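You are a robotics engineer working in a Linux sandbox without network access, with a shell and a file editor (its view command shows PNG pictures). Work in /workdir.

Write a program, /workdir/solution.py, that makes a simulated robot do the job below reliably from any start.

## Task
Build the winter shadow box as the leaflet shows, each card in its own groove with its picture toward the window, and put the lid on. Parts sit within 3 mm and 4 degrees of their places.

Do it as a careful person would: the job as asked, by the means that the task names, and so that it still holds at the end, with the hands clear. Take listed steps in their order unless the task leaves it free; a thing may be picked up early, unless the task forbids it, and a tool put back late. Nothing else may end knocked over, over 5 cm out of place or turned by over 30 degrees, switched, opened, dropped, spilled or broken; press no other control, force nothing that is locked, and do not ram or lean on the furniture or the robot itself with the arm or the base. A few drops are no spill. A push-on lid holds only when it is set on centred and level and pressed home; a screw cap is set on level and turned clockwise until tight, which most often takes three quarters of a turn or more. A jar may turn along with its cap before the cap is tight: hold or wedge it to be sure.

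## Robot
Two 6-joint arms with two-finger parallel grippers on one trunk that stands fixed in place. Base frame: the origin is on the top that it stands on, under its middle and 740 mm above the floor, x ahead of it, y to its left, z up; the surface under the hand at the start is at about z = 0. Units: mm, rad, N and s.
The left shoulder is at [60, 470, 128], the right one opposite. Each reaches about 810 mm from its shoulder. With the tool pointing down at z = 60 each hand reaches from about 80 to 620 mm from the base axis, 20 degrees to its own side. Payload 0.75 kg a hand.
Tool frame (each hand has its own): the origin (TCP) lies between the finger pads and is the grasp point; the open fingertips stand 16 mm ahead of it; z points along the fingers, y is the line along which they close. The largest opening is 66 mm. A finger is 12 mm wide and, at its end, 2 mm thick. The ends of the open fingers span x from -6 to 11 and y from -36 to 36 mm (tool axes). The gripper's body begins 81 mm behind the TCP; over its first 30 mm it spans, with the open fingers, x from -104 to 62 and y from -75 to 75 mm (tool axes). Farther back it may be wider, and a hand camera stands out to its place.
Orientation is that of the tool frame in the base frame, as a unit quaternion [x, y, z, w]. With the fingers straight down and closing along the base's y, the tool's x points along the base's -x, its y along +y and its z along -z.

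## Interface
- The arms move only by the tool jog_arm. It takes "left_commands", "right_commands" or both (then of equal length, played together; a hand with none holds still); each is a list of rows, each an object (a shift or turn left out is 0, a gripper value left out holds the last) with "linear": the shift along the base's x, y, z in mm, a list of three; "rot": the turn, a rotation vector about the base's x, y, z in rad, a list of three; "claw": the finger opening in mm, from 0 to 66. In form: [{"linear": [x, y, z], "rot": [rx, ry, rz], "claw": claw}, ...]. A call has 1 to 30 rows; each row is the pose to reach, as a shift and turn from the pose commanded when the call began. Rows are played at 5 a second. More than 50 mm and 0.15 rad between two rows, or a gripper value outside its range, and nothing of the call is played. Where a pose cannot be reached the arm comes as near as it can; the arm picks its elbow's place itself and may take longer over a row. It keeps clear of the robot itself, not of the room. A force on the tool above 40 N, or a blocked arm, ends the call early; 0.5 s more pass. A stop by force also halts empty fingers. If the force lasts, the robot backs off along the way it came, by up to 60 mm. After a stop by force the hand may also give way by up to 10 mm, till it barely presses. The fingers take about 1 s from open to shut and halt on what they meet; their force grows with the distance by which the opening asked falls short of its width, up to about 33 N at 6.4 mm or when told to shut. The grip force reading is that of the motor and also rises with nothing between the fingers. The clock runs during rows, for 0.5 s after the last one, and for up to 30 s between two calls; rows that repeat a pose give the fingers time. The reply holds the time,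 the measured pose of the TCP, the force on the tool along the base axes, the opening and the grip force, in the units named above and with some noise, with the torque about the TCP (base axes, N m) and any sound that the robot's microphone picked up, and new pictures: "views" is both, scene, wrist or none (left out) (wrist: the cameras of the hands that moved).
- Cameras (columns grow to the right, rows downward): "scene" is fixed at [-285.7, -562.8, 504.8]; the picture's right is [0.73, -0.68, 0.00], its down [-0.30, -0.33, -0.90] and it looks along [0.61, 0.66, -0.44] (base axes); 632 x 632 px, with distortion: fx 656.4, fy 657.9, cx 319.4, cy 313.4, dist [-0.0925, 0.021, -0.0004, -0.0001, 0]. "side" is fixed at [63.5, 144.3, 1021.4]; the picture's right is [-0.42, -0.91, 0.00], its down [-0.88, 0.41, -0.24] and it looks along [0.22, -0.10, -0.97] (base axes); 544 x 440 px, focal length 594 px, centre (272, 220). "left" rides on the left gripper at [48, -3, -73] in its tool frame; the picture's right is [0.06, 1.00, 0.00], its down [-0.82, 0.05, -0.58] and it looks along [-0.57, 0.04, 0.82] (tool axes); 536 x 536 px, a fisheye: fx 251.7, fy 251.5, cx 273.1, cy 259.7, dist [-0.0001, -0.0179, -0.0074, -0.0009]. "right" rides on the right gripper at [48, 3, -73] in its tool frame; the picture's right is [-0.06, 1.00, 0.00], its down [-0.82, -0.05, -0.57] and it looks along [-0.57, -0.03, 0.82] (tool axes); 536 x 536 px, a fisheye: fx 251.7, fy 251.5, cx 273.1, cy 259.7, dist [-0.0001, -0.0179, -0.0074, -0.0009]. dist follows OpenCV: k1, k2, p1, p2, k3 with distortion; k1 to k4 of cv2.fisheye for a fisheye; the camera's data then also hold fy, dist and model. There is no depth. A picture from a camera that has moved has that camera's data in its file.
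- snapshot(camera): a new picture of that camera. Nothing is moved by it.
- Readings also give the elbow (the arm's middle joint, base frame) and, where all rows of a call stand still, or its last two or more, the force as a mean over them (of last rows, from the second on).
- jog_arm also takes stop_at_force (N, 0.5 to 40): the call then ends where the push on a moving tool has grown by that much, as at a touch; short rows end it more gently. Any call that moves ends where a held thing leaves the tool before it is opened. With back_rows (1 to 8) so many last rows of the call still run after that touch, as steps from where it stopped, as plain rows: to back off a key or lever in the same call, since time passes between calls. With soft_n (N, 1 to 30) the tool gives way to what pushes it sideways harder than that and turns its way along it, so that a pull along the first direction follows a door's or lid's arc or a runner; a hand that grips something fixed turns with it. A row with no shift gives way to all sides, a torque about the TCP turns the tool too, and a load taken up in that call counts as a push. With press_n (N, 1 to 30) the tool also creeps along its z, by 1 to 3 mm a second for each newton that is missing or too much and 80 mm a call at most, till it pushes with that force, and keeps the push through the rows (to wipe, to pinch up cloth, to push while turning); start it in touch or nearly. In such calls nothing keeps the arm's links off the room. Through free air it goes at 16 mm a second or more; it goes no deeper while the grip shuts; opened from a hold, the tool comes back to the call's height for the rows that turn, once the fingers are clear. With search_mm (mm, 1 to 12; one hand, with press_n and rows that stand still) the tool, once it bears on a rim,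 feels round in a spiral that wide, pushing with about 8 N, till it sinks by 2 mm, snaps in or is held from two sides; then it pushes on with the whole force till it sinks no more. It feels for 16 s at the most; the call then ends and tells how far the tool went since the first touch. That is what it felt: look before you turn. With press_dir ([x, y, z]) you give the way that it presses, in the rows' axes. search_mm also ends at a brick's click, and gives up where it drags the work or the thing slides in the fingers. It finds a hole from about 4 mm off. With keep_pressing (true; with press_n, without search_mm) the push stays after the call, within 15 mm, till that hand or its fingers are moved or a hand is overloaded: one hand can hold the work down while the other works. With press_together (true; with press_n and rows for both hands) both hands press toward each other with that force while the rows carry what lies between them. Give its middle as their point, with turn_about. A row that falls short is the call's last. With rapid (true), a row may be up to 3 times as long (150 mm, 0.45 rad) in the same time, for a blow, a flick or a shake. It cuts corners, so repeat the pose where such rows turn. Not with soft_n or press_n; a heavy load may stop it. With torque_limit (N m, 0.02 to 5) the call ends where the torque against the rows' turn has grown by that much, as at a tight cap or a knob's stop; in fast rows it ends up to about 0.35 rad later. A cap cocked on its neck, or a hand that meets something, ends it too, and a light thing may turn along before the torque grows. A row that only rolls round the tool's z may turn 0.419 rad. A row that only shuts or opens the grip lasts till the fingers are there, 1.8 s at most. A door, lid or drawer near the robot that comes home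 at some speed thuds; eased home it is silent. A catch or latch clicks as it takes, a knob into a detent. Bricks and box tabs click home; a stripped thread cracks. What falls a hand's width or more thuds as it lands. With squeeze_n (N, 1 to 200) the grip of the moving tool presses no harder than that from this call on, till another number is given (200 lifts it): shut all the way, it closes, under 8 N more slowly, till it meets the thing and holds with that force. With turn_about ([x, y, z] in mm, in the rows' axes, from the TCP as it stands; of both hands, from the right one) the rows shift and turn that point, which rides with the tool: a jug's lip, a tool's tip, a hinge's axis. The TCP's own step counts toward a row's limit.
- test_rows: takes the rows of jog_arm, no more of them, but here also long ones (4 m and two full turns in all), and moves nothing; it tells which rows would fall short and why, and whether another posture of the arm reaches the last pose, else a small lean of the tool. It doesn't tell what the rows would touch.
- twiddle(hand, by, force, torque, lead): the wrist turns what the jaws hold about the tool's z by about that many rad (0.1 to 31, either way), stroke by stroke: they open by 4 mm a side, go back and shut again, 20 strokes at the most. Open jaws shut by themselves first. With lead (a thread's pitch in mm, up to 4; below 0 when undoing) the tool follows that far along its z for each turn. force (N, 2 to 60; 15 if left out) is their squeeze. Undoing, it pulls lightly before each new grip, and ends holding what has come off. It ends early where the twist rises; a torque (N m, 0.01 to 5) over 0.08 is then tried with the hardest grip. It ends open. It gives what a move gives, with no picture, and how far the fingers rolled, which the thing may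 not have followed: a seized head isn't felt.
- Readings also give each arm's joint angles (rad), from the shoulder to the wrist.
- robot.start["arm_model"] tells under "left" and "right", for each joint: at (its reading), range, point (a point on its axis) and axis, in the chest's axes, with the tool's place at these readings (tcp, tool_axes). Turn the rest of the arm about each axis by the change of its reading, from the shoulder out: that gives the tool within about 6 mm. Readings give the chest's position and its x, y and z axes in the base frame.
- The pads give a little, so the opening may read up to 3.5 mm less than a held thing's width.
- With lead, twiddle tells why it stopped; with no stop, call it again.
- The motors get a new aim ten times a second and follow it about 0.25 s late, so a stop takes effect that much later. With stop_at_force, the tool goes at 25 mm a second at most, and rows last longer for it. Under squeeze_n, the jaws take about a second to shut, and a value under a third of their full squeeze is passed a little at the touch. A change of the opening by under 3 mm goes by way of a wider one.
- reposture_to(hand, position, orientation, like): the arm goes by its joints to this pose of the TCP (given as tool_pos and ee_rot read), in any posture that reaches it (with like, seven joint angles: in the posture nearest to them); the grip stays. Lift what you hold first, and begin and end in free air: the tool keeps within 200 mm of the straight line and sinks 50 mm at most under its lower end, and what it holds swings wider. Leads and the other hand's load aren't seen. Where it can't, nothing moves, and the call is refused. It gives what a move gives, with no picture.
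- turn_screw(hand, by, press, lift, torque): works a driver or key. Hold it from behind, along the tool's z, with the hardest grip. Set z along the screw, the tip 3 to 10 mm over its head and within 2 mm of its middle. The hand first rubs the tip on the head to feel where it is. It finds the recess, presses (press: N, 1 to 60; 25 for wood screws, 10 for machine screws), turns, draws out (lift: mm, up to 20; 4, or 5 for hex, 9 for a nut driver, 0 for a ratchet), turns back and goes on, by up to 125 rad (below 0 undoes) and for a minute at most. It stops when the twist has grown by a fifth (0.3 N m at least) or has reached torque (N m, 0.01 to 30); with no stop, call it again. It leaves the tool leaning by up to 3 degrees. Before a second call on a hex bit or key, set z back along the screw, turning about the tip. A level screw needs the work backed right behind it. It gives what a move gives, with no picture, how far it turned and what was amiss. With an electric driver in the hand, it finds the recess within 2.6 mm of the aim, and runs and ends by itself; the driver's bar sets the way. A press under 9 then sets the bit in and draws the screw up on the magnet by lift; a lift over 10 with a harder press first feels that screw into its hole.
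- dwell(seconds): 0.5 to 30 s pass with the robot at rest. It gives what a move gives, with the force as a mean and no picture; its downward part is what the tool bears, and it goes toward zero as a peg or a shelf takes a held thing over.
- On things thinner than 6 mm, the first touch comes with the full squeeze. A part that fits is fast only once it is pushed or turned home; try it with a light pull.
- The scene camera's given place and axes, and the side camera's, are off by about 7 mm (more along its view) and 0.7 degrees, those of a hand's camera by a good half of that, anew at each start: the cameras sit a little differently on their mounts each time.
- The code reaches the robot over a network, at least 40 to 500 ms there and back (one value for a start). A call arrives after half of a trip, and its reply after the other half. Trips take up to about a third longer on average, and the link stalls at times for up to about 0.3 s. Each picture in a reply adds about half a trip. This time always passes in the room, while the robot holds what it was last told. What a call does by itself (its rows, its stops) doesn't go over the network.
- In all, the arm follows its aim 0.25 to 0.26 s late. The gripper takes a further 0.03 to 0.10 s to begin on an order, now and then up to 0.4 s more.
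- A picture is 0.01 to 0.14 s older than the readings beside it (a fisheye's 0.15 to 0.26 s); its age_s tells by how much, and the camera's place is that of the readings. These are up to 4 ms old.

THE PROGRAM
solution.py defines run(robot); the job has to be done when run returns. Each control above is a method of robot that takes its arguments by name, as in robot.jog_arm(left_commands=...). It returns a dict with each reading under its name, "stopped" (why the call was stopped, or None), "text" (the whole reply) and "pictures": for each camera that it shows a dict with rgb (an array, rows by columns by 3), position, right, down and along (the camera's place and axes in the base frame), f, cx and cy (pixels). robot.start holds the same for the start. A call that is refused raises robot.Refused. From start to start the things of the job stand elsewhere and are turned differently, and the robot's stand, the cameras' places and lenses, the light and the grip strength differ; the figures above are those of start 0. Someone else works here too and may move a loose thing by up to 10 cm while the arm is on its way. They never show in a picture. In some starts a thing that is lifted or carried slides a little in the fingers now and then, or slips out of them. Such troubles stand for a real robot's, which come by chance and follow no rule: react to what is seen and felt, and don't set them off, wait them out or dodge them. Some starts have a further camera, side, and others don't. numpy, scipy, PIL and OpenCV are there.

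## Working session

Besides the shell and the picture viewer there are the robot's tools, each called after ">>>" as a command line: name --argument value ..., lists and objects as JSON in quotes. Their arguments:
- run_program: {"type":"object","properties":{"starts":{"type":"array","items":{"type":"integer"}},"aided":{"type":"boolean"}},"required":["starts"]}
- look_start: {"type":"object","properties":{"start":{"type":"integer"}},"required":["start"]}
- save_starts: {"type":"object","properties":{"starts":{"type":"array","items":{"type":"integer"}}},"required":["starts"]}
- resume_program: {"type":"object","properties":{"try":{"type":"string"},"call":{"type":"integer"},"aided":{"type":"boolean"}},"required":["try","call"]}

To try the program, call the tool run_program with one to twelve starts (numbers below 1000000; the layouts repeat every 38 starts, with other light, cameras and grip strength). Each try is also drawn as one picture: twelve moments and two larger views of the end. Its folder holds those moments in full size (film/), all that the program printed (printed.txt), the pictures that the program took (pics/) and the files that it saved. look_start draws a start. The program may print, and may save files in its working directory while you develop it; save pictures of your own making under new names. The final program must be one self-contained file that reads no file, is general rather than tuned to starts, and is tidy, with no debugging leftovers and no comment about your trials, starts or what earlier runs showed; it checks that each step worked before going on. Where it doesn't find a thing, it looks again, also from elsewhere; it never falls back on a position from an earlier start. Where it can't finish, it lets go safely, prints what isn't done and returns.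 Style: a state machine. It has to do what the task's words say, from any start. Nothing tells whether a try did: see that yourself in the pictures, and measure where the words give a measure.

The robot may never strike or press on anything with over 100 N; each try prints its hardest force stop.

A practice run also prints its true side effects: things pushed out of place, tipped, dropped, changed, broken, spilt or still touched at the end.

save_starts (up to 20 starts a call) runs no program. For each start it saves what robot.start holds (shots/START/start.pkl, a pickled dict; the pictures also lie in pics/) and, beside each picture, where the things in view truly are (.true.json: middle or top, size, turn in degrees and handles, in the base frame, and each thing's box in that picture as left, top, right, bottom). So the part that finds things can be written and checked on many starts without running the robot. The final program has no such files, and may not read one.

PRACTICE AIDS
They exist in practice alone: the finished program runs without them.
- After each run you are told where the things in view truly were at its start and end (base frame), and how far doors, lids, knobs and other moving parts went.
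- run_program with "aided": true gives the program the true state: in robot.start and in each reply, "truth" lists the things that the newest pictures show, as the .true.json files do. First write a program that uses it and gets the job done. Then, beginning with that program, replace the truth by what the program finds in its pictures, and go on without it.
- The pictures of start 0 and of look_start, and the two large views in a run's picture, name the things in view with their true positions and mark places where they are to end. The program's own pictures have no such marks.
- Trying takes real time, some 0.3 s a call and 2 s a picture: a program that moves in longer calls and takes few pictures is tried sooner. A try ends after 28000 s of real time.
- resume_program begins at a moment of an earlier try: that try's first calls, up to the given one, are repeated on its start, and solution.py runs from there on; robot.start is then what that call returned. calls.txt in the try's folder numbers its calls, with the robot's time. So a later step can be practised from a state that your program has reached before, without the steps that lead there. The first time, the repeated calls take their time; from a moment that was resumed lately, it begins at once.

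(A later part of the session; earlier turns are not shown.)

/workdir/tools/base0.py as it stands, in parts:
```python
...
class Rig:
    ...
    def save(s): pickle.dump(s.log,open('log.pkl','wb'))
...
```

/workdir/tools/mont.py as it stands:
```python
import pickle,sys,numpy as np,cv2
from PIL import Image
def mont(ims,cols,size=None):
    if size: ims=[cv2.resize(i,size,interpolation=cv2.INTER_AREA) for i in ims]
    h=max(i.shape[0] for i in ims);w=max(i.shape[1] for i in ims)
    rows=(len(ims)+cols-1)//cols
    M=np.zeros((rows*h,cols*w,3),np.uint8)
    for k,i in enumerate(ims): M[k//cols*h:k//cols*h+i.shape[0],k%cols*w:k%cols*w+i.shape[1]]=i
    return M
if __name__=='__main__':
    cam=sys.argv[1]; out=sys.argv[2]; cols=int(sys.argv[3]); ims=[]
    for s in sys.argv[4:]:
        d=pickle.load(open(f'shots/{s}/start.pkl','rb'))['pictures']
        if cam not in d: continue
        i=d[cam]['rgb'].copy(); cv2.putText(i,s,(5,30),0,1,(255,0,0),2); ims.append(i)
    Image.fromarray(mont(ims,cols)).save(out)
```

View /workdir/v/a.png

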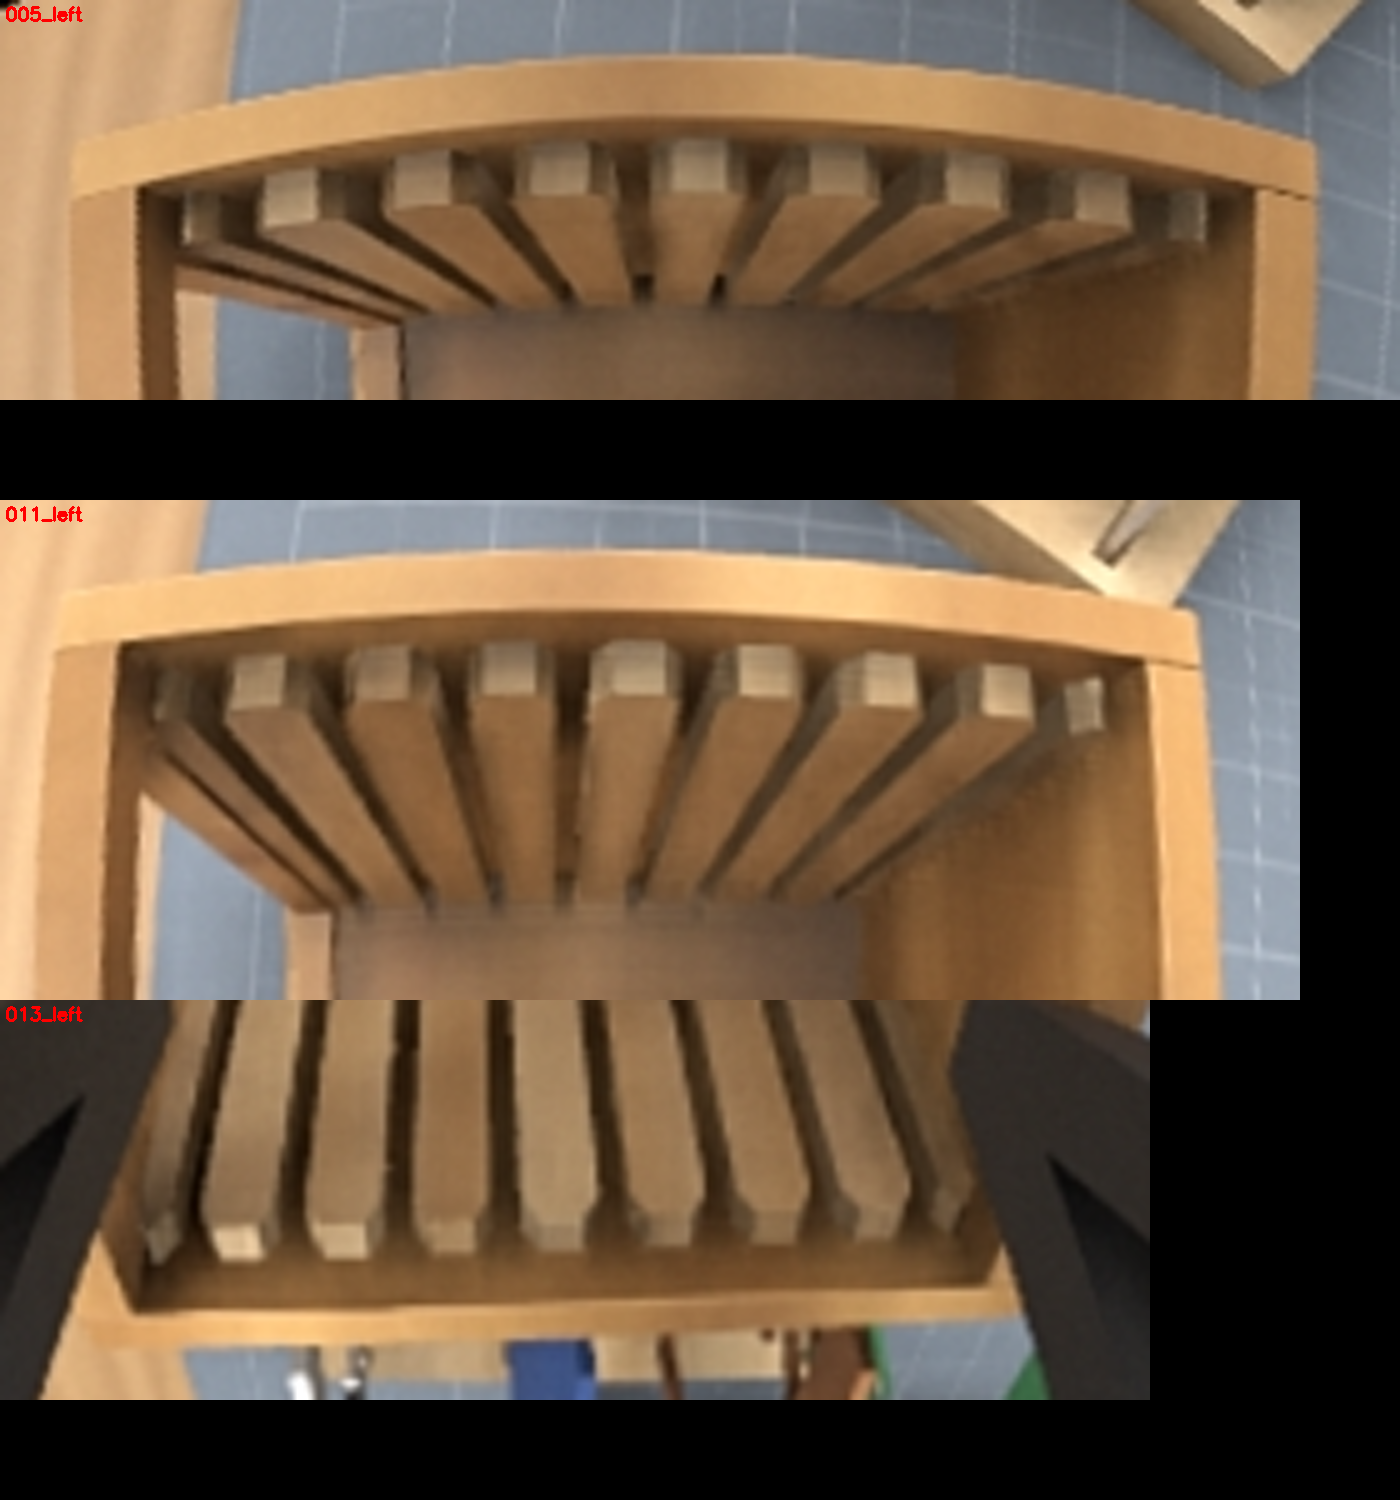

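```bash
cd /workdir; cat > tools/cv.py <<'E'
import numpy as np, cv2, pickle
from scipy.spatial.transform import Rotation as Ro
from PIL import Image
np.set_printoptions(suppress=True,precision=2,linewidth=200)
def T_(R=np.eye(3),p=(0,0,0)):
    T=np.eye(4);T[:3,:3]=R;T[:3,3]=p;return T
def inv(T): return T_(T[:3,:3].T,-T[:3,:3].T@T[:3,3])
def ap(T,P): return P@T[:3,:3].T+T[:3,3]
def ex(v): return T_(Ro.from_rotvec(v[3:6]).as_matrix(),v[:3])
def camT(pic):
    R=np.array([pic['right'],pic['down'],pic['along']],float).T
    u,s,vt=np.linalg.svd(R); return T_(u@vt,pic['position'])
def proj(pic,P):
    x,y,z=P[...,0],P[...,1],P[...,2]
    if pic.get('model')=='fisheye':
        r=np.hypot(x,y)+1e-9; th=np.arctan2(r,z); k=pic['dist']; t2=th*th
        d=th*(1+t2*(k[0]+t2*(k[1]+t2*(k[2]+t2*k[3]))))/r
        a,b=x*d,y*d
    else:
        a,b=x/z,y/z
        if pic.get('dist') is not None:
            k1,k2,p1,p2,k3=pic['dist']; r2=a*a+b*b; f=1+r2*(k1+r2*(k2+r2*k3))
            a,b=a*f+2*p1*a*b+p2*(r2+2*a*a),b*f+p1*(r2+2*b*b)+2*p2*a*b
    return np.stack([pic['f']*a+pic['cx'],pic.get('fy',pic['f'])*b+pic['cy']],-1)
def unproj(pic,uv):
    uv=np.asarray(uv,float)
    a=(uv[...,0]-pic['cx'])/pic['f'];b=(uv[...,1]-pic['cy'])/pic.get('fy',pic['f'])
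    rd=np.hypot(a,b)+1e-12; th=rd.copy(); k=pic['dist']
    for _ in range(20):
        t2=th*th; th=rd/(1+t2*(k[0]+t2*(k[1]+t2*(k[2]+t2*k[3]))))
    return np.stack([np.sin(th)*a/rd,np.sin(th)*b/rd,np.cos(th)],-1)
def yawT(x,y,yaw,z=0): return T_(Ro.from_euler('z',yaw,degrees=True).as_matrix(),(x,y,z))
def draw(pic,T,segs,sc=3,img=None,col=(0,255,0),n=25):
    if img is None: img=cv2.resize(pic['rgb'],None,fx=sc,fy=sc,interpolation=cv2.INTER_CUBIC)
    for a,b in segs:
        P=np.linspace(a,b,n); Pc=ap(T,P); uv=(proj(pic,Pc)+.5)*sc-.5
        if (Pc[:,2]>0).all(): cv2.polylines(img,[np.round(uv*16).astype(np.int32)],False,col,1,cv2.LINE_AA,4)
    return img
def rect(a,b,z,cy=0): 
    c=[(-a,cy-b,z),(a,cy-b,z),(a,cy+b,z),(-a,cy+b,z)]; return [(c[i],c[(i+1)%4]) for i in range(4)]
E
cat > tools/t1.py <<'E'
from cv import *
from mont import mont
L=pickle.load(open('/workdir/runs/004_start2/log.pkl','rb'))
ims=[]
for r in L:
    if r['tag'] in('case0','case1','case2','case3','case5','case6'):
        pic=r['pictures']['left']; T=inv(camT(pic))@yawT(254,87,-87)
        ims.append(draw(pic,T,rect(71,50,134)+rect(74,53,0),1))
        Tt=T_(Ro.from_quat(r['left_ee_rot']).as_matrix(),r['left_tool_pos'])
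        print(r['tag'],(inv(Tt)@camT(pic))[:3].round(3).tolist())
Image.fromarray(mont(ims,3)).save('/workdir/v/a.png')
E
cd tools; python3 t1.py
```

```text
case0 [[0.061, -0.817, -0.573, 47.56], [0.998, 0.05, 0.036, -2.36], [-0.0, -0.574, 0.819, -73.402]]
case1 [[0.061, -0.816, -0.575, 47.759], [0.998, 0.05, 0.035, -1.881], [-0.0, -0.576, 0.817, -73.147]]
case2 [[0.061, -0.817, -0.573, 48.472], [0.998, 0.05, 0.036, -2.98], [-0.001, -0.575, 0.818, -73.594]]
case3 [[0.062, -0.817, -0.574, 48.362], [0.998, 0.051, 0.035, -2.941], [0.001, -0.575, 0.818, -73.603]]
case5 [[0.061, -0.816, -0.575, 46.927], [0.998, 0.051, 0.034, -2.745], [0.002, -0.576, 0.818, -73.615]]
case6 [[0.062, -0.817, -0.574, 48.7], [0.998, 0.051, 0.035, -2.748], [0.0, -0.575, 0.818, -73.188]]
```

View /workdir/v/a.png

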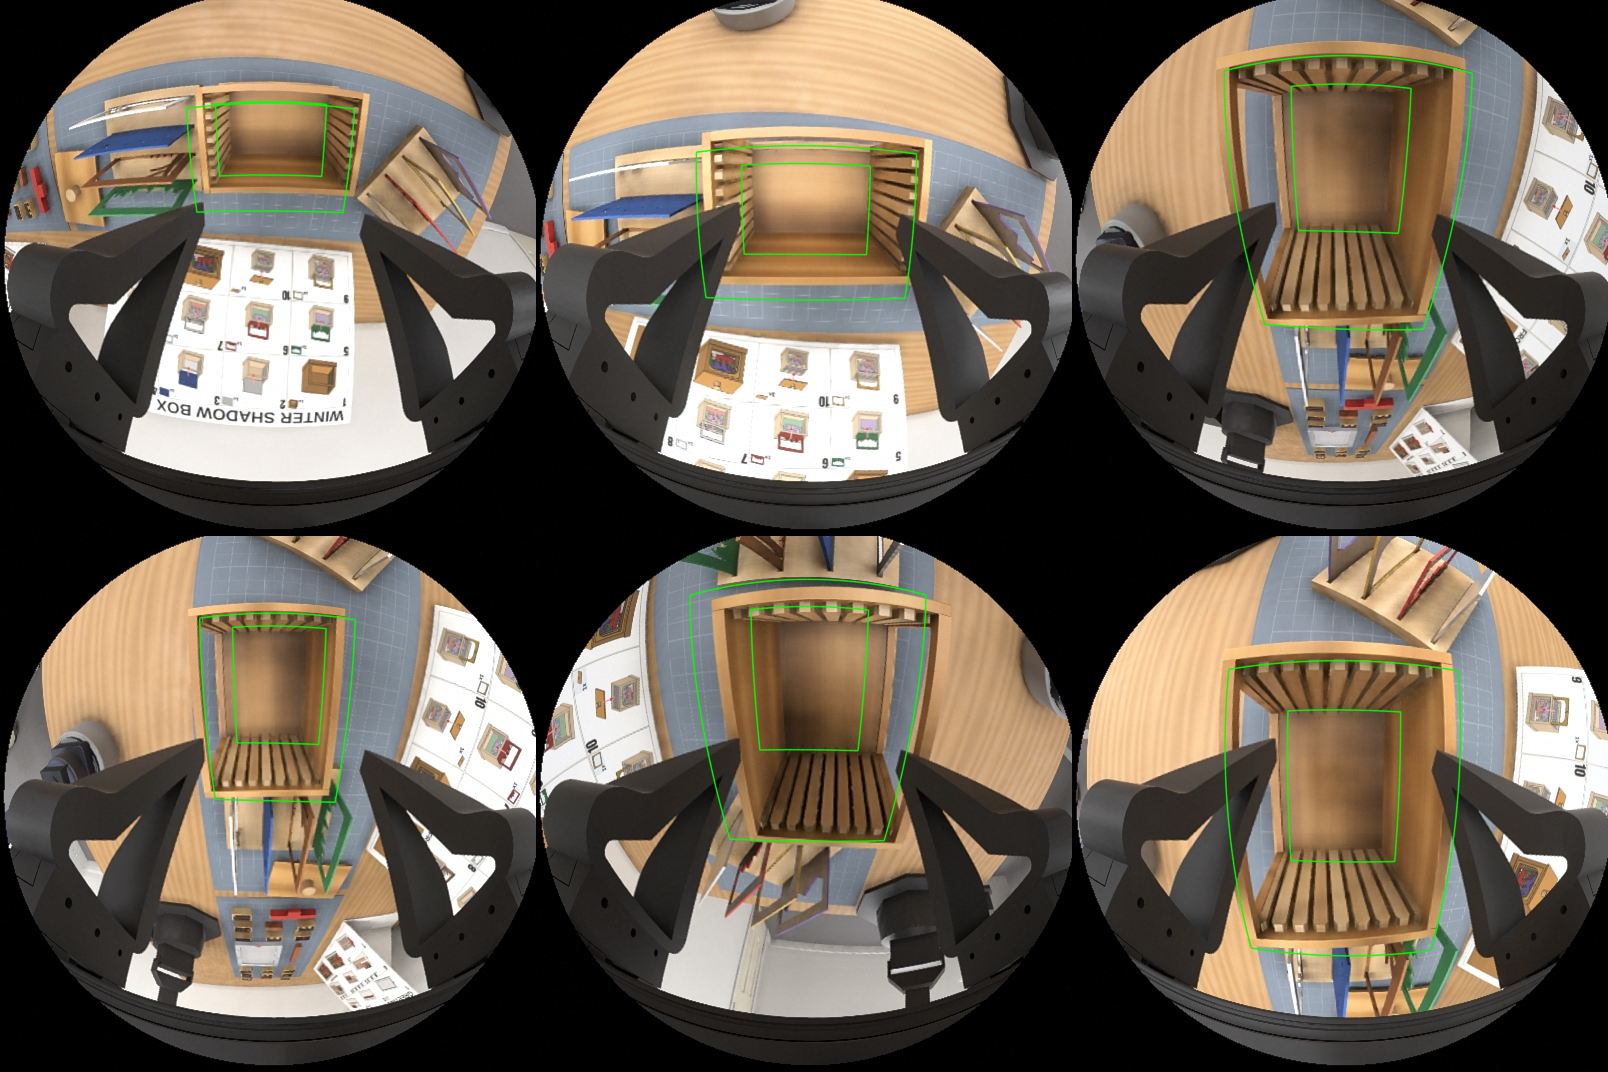

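```bash
cd /workdir; cat > tools/geo.py <<'E'
from cv import *
from mont import mont
from scipy.optimize import least_squares
from scipy.ndimage import map_coordinates
def prof(img,uv,n,rng,step=0.25):
    s=np.arange(-rng-1,rng+1+1e-6,step)
    xy=(uv[:,None,:]+s[None,:,None]*n[:,None,:]).astype(np.float32)
    v=cv2.remap(img,xy[...,0],xy[...,1],cv2.INTER_CUBIC)
    k=int(0.5/step)
    d=v[:,2*k:]-v[:,:-2*k]; return s[k:-k],d
def findedge(img,uv,n,rng):
    s,d=prof(img,uv,n,rng); m=np.linalg.norm(d,axis=2)
    pk=(m[:,1:-1]>m[:,:-2])&(m[:,1:-1]>=m[:,2:])
    sc=np.where(pk,m[:,1:-1]*np.exp(-.5*(s[1:-1]/rng*1.3)**2),0); j=sc.argmax(1)+1; i=np.arange(len(uv))
    a,b,c=m[i,j-1],m[i,j],m[i,j+1]; off=.5*(a-c)/(a-2*b+c-1e-9)
    return s[j]+off*(s[1]-s[0]),np.where(sc.max(1)>0,b,0)
def hidden(P,eye,boxes):
    d=eye-P; h=np.zeros(len(P),bool)
    d=np.where(np.abs(d)<1e-9,1e-9,d)
    for lo,hi in boxes:
        t1=(np.array(lo)+.15-P)/d;t2=(np.array(hi)-.15-P)/d
        tn=np.minimum(t1,t2).max(1);tf=np.maximum(t1,t2).min(1)
        h|=(tn<tf)&(tf>0)&(tn<1)
    return h
def samples(segs,ns):
    P=np.concatenate([np.array(a)+np.outer((np.arange(n)+.5)/n,np.subtract(b,a)) for (a,b),n in zip(segs,ns)])
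    D=np.concatenate([np.tile(np.subtract(b,a)/np.linalg.norm(np.subtract(b,a)),(n,1)) for (a,b),n in zip(segs,ns)])
    return P,D
def bundle(views,model,par,free,rngs=(3,2,1.5,1.2),spacing=2.5,minstr=5,fingers=True):
    """views: list of [pic,T]"""
    imgs=[cv2.GaussianBlur(v[0]['rgb'].astype(np.float32),(0,0),0.6) for v in views]
    masks=[]
    for v in views:
        g=v[0]['rgb'].astype(int); dark=((g.max(2)<75)&(g.max(2)-g.min(2)<14)).astype(np.uint8)
        dark=cv2.morphologyEx(dark,cv2.MORPH_OPEN,np.ones((7,7),np.uint8)); masks.append(cv2.dilate(dark,np.ones((9,9),np.uint8))*fingers)
    segs,_=model(par); ns=[max(1,int(np.linalg.norm(np.subtract(b,a))/spacing)) for a,b in segs]
    for rng in rngs:
        segs,boxes=model(par); P,D=samples(segs,ns); obs=[]
        for (pic,T),img,mk in zip(views,imgs,masks):
            uv=proj(pic,ap(T,P)); t=proj(pic,ap(T,P+.1*D))-uv; tl=np.linalg.norm(t,axis=1); t/=tl[:,None]+1e-12; n=t[:,::-1]*[1,-1]
            H,W=mk.shape
            ok=~hidden(P,inv(T)[:3,3],boxes)&(uv>4).all(1)&(uv[:,0]<W-5)&(uv[:,1]<H-5)&(ap(T,P)[:,2]>0)
            ok[ok]&=mk[uv[ok,1].astype(int),uv[ok,0].astype(int)]==0
            idx=np.nonzero(ok)[0]; s,m=findedge(img,uv[idx],n[idx],rng); k=m>minstr
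            idx=idx[k]; obs.append((idx,uv[idx]+s[k,None]*n[idx],n[idx],np.minimum(1,m[k]/15)))
        def res(x):
            p=dict(par); p.update(zip(free,x[:len(free)])); P,_=samples(model(p)[0],ns); out=[]
            for k,((pic,T),(idx,q,n,w)) in enumerate(zip(views,obs)):
                d=x[len(free)+6*k:][:6]*[1,1,1,.01,.01,.01]
                out.append(((proj(pic,ap(T@ex(d),P[idx]))-q)*n).sum(1)*w)
            out.append((x[:len(free)]-[par[f] for f in free])*.05)
            return np.concatenate(out)
        r=least_squares(res,np.r_[[par[f] for f in free],np.zeros(6*len(views))],loss='cauchy',f_scale=rng/4,max_nfev=12)
        par.update(zip(free,r.x[:len(free)]))
        for k,v in enumerate(views): v[1]=v[1]@ex(r.x[len(free)+6*k:][:6]*[1,1,1,.01,.01,.01])
        print(rng,'med',np.median(np.abs(r.fun)).round(3),len(r.fun),{f:round(par[f],2) for f in free})
def pnp(pic,T,P,uv):
    r=least_squares(lambda d:(proj(pic,ap(T@ex(d),np.array(P,float)))-uv).ravel(),np.zeros(6),x_scale=[1,1,1,.01,.01,.01]); return T@ex(r.x),np.abs(r.fun).max()
def drawvis(pic,T,model,par,sc=3):
    segs,boxes=model(par); ns=[max(1,int(np.linalg.norm(np.subtract(b,a))/1.5)) for a,b in segs]
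    P,D=samples(segs,ns); ok=~hidden(P,inv(T)[:3,3],boxes)
    img=cv2.resize(pic['rgb'],None,fx=sc,fy=sc,interpolation=cv2.INTER_CUBIC)
    for u in (proj(pic,ap(T,P[ok]))+.5)*sc-.5:
        if np.abs(u).max()<5000: cv2.circle(img,tuple(np.round(u*16).astype(int)),12,(0,255,0),-1,cv2.LINE_AA,4)
    return img
E
cat > tools/t2.py <<'E'
from geo import *
L={r['tag']:r for r in pickle.load(open('/workdir/runs/004_start2/log.pkl','rb'))}
clicks=dict(case0=[(197,87),(369,92),(360,192),(203,191)],case1=[(167,132),(396,139),(379,283),(184,281)],case2=[(145,59),(393,59),(353,324),(194,323)],case3=[(189,74),(346,74),(329,259),(210,259)],case4=[(128,152),(409,148),(361,378),(201,379)],case5=[(176,65),(415,70),(364,309),(216,304)],case6=[(151,115),(380,117),(365,409),(178,405)])
par=dict(a=71,b=50,ai=66,bf=45,bb=45,H=134)
def m1(p): return rect(p['a'],p['b'],134)+rect(p['ai'],(p['bf']+p['bb'])/2,134,(p['bb']-p['bf'])/2),[]
views=[]
for k,c in clicks.items():
    pic=L[k]['pictures']['left']; T=inv(camT(pic))@yawT(254,87,-87)
    C=np.array([s[0] for s in rect(71,50,134)],float); uv=proj(pic,ap(T,C)); c=np.array(c,float)
    c=c[[np.linalg.norm(c-u,axis=1).argmin() for u in uv]]
    T,e=pnp(pic,T,C,c); print(k,e); views.append([pic,T])
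bundle(views,m1,par,['b','ai','bf','bb'],rngs=(4,3,2,1.5,1.2))
pickle.dump((views,par),open('/workdir/v/casev.pkl','wb'))
for pic,T in views:
    W=camT(pic)@T; print(W[:3,3]+W[:3,2]*134,Ro.from_matrix(W[:3,:3]).as_euler('zyx',degrees=True))
def m2(p):
    s,_=m1(p); s+=rect(61,45,20)+rect(74,53,20)
    return s,[]
Image.fromarray(mont([drawvis(*views[i],m2,par,3)[100:1300,350:1300] for i in (2,6)],2)).save('/workdir/v/a.png')
E
cd tools; python3 t2.py
```

```text
case0 2.9120218667933386
case1 2.390380183609551
case2 3.44633597507908
case3 1.6637513922417497
case4 7.471700554630615
case5 1.2445917789225405
case6 2.9197711852801547
4 med 0.342 2182 {'b': np.float64(49.94), 'ai': np.float64(65.3), 'bf': np.float64(43.76), 'bb': np.float64(44.22)}
3 med 0.16 2222 {'b': np.float64(49.69), 'ai': np.float64(65.21), 'bf': np.float64(43.58), 'bb': np.float64(43.86)}
2 med 0.124 2228 {'b': np.float64(49.71), 'ai': np.float64(65.18), 'bf': np.float64(43.66), 'bb': np.float64(43.86)}
1.5 med 0.125 2219 {'b': np.float64(49.71), 'ai': np.float64(65.18), 'bf': np.float64(43.67), 'bb': np.float64(43.85)}
1.2 med 0.12 2199 {'b': np.float64(49.7), 'ai': np.float64(65.19), 'bf': np.float64(43.67), 'bb': np.float64(43.85)}
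[236.5   95.99 136.49] [-87.64   5.22  -0.37]
[243.16  94.19 138.68] [-87.22   5.19  -1.4 ]
[252.56  93.39 136.02] [-86.42   4.07  -0.77]
[247.42  93.71 137.82] [-86.96   4.18  -0.85]
[254.49  93.31 135.56] [-85.6    4.06  -1.05]
[243.07  90.39 136.26] [-85.89   4.91  -1.46]
[253.61  95.65 135.81] [-86.02   4.71  -0.49]
```

View /workdir/v/a.png

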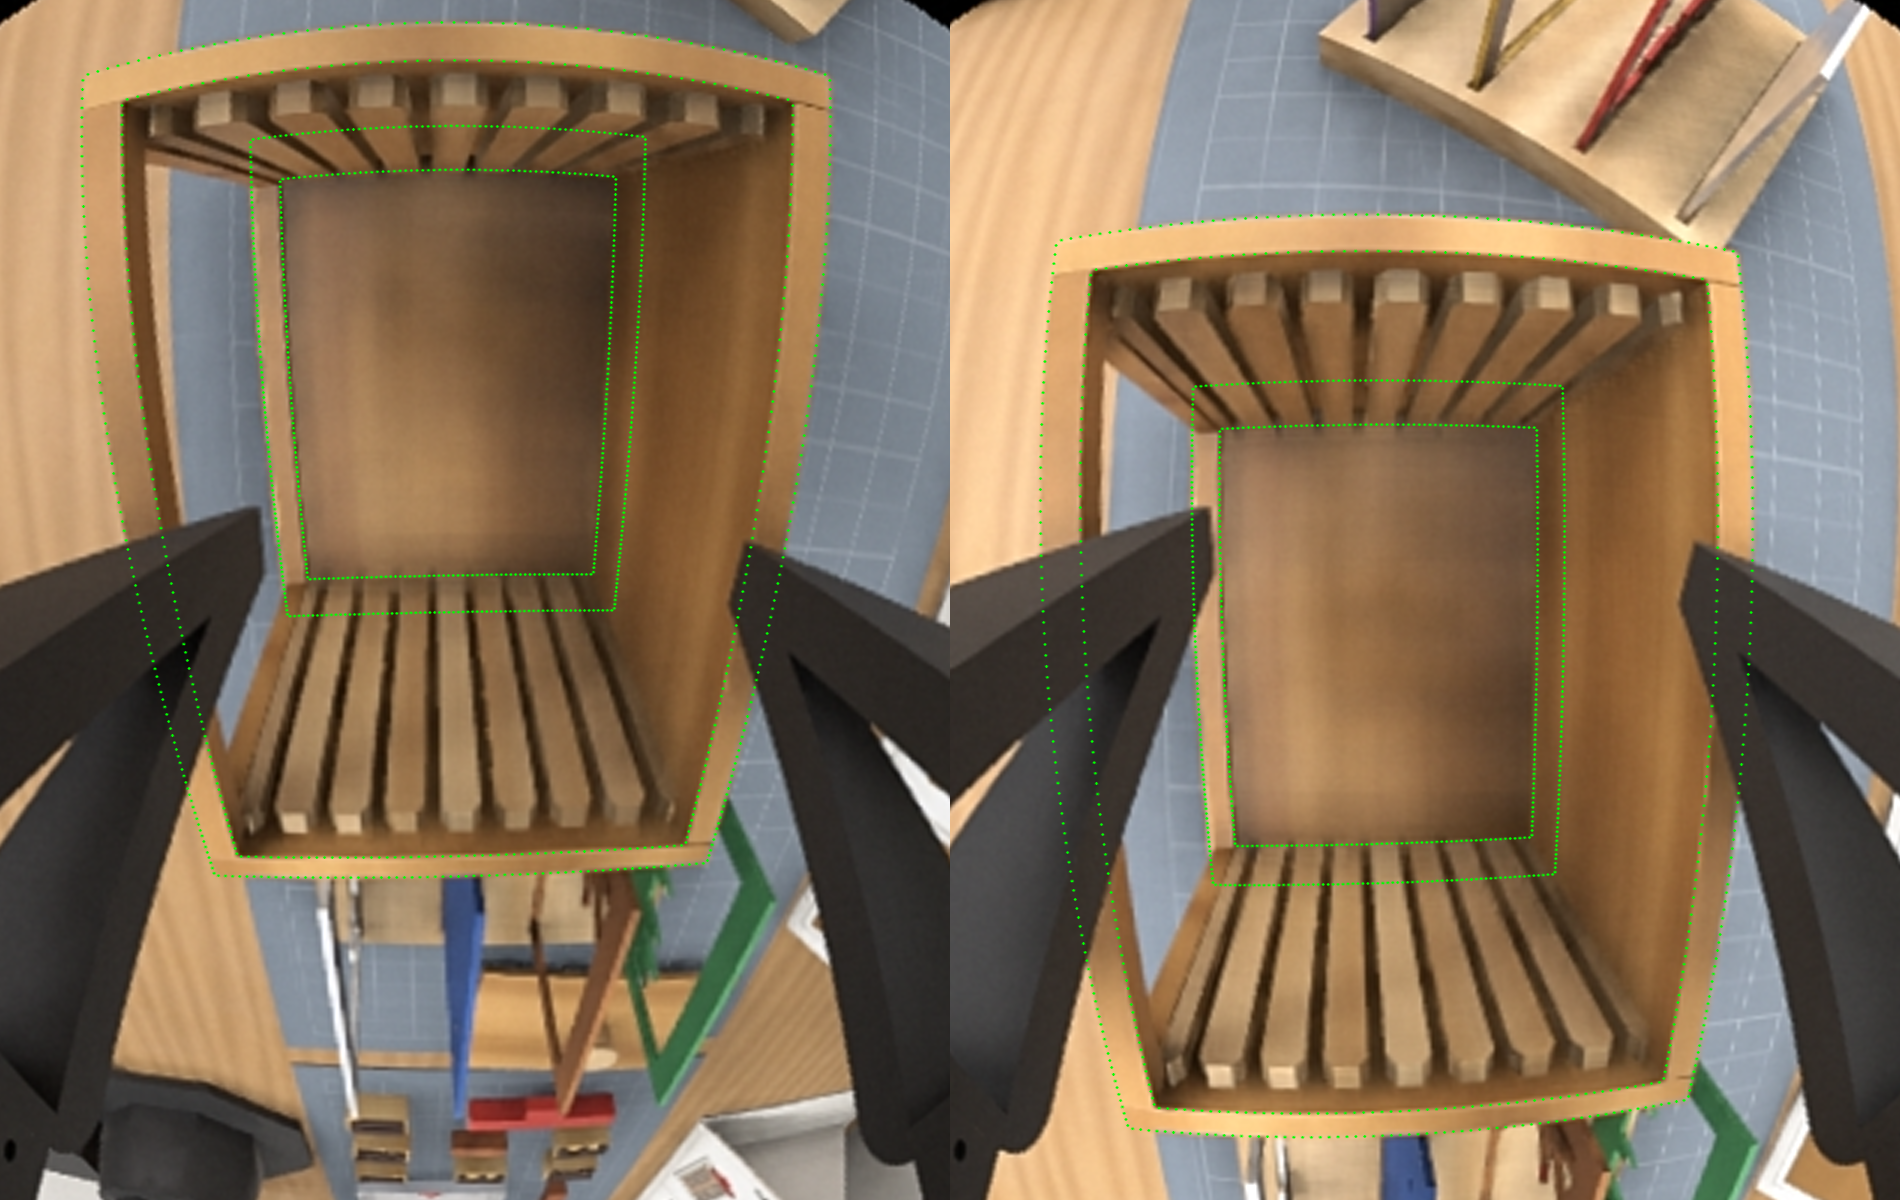

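```bash
cd /workdir; cat > tools/t3.py <<'E'
from geo import *
views,par=pickle.load(open('/workdir/v/casev.pkl','rb'))
L={r['tag']:r for r in pickle.load(open('/workdir/runs/004_start2/log.pkl','rb'))}
for k,c,C in [('case7',[(183,286),(381,283),(199,263),(366,257)],[(72,-50.4,134),(72,50.4,134),(66,-44.4,134),(66,44.4,134)])]:
    pass
s=72/71
for v in views:
    T=v[1]@T_(p=(0,0,134)); T[:3,3]*=s; v[1]=T@T_(p=(0,0,-134))
par=dict(a=72,b=50.4,ai=66.1,bi=44.4,pitch=11,y0=0,wt=2.2,wb=3.7,zt=128,zc=124,xr=61.5,zf=16,zs=24,zw=124,pa=74,pb=53,zp=16)
def model(p):
    S=rect(p['a'],p['b'],134)+rect(p['ai'],p['bi'],134)
    B=[((-p['a'],p['bi'],0),(p['a'],p['b'],134)),((-p['a'],-p['b'],p['zw']),(p['a'],-p['bi'],134)),((-p['pa'],-p['pb'],0),(p['pa'],p['pb'],p['zf']))]
    for sx in(-1,1):
        xs=sorted([sx*p['ai'],sx*p['a']]); B.append(((xs[0],-p['b'],0),(xs[1],p['b'],134)))
        xr,xi=sx*p['xr'],sx*p['ai']; xs=sorted([xr,xi])
        for k in range(-3,4):
            y=p['y0']+k*p['pitch']
            B.append(((xs[0],y-p['wb'],0),(xs[1],y+p['wb'],p['zc'])))
            S.append(((xi,y-p['wt']*.7,p['zt']),(xi,y+p['wt']*.7,p['zt'])))
            S.append(((xr,y-p['wt']*.7,p['zt']),(xr,y+p['wt']*.7,p['zt'])))
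            for sy in(-1,1):
                S.append(((xr,y+sy*p['wb'],50),(xr,y+sy*p['wb'],p['zc']-3)))
                S.append(((xr,y+sy*p['wt'],p['zt']),(xi,y+sy*p['wt'],p['zt'])))
    S.append(((-60,-p['bi'],p['zw']),(60,-p['bi'],p['zw'])))
    S.append(((-70,-p['pb'],p['zp']),(70,-p['pb'],p['zp'])))
    S.append(((-60,p['bi'],p['zf']),(60,p['bi'],p['zf'])))
    return S,B
if __name__=='__main__':
    bundle(views,model,par,['b','ai','bi','pitch','y0','wt','wb','zt','xr','zw','zp','zf'],rngs=(2,2,1.5,1.2,1.2),spacing=2)
    pickle.dump((views,par),open('/workdir/v/casev2.pkl','wb'))
    for pic,T in views:
        W=camT(pic)@T; print(W[:3,3]+W[:3,2]*134,Ro.from_matrix(W[:3,:3]).as_euler('zyx',degrees=True))
    Image.fromarray(mont([drawvis(*views[2],model,par,5)[150:700,650:2050],drawvis(*views[6],model,par,5)[500:1050,700:2100],drawvis(*views[4],model,par,5)[1250:1950,800:2200]],1)).save('/workdir/v/a.png')
E
cd tools; python3 t3.py | sed 's/np.float64//g'
```

```text
2 med 0.157 10679 {'b': (50.39), 'ai': (66.08), 'bi': (44.36), 'pitch': (11.07), 'y0': (0.02), 'wt': (2.33), 'wb': (3.99), 'zt': (127.2), 'xr': (60.95), 'zw': (125.07), 'zp': (21.12), 'zf': (21.95)}
2 med 0.154 10498 {'b': (50.38), 'ai': (66.07), 'bi': (44.35), 'pitch': (11.07), 'y0': (0.02), 'wt': (2.35), 'wb': (3.99), 'zt': (127.21), 'xr': (60.94), 'zw': (125.07), 'zp': (21.37), 'zf': (21.96)}
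1.5 med 0.153 10653 {'b': (50.38), 'ai': (66.07), 'bi': (44.35), 'pitch': (11.07), 'y0': (0.02), 'wt': (2.34), 'wb': (3.99), 'zt': (127.17), 'xr': (60.94), 'zw': (125.09), 'zp': (21.53), 'zf': (21.94)}
1.2 med 0.147 10602 {'b': (50.38), 'ai': (66.07), 'bi': (44.35), 'pitch': (11.07), 'y0': (0.01), 'wt': (2.33), 'wb': (3.99), 'zt': (127.16), 'xr': (60.94), 'zw': (125.09), 'zp': (21.53), 'zf': (21.94)}
1.2 med 0.148 10604 {'b': (50.38), 'ai': (66.08), 'bi': (44.35), 'pitch': (11.07), 'y0': (0.02), 'wt': (2.33), 'wb': (3.99), 'zt': (127.15), 'xr': (60.94), 'zw': (125.08), 'zp': (21.54), 'zf': (21.93)}
[236.95  96.21 133.48] [-87.7    4.88  -0.7 ]
[243.39  94.38 136.66] [-87.22   5.35  -1.62]
[252.65  92.77 134.66] [-86.42   4.24  -0.78]
[247.4   93.08 135.57] [-86.99   4.42  -0.77]
[254.61  92.25 134.46] [-85.63   4.18  -1.04]
[243.    91.07 134.8 ] [-85.89   4.81  -1.5 ]
[253.68  95.32 134.45] [-86.01   4.82  -0.5 ]
```

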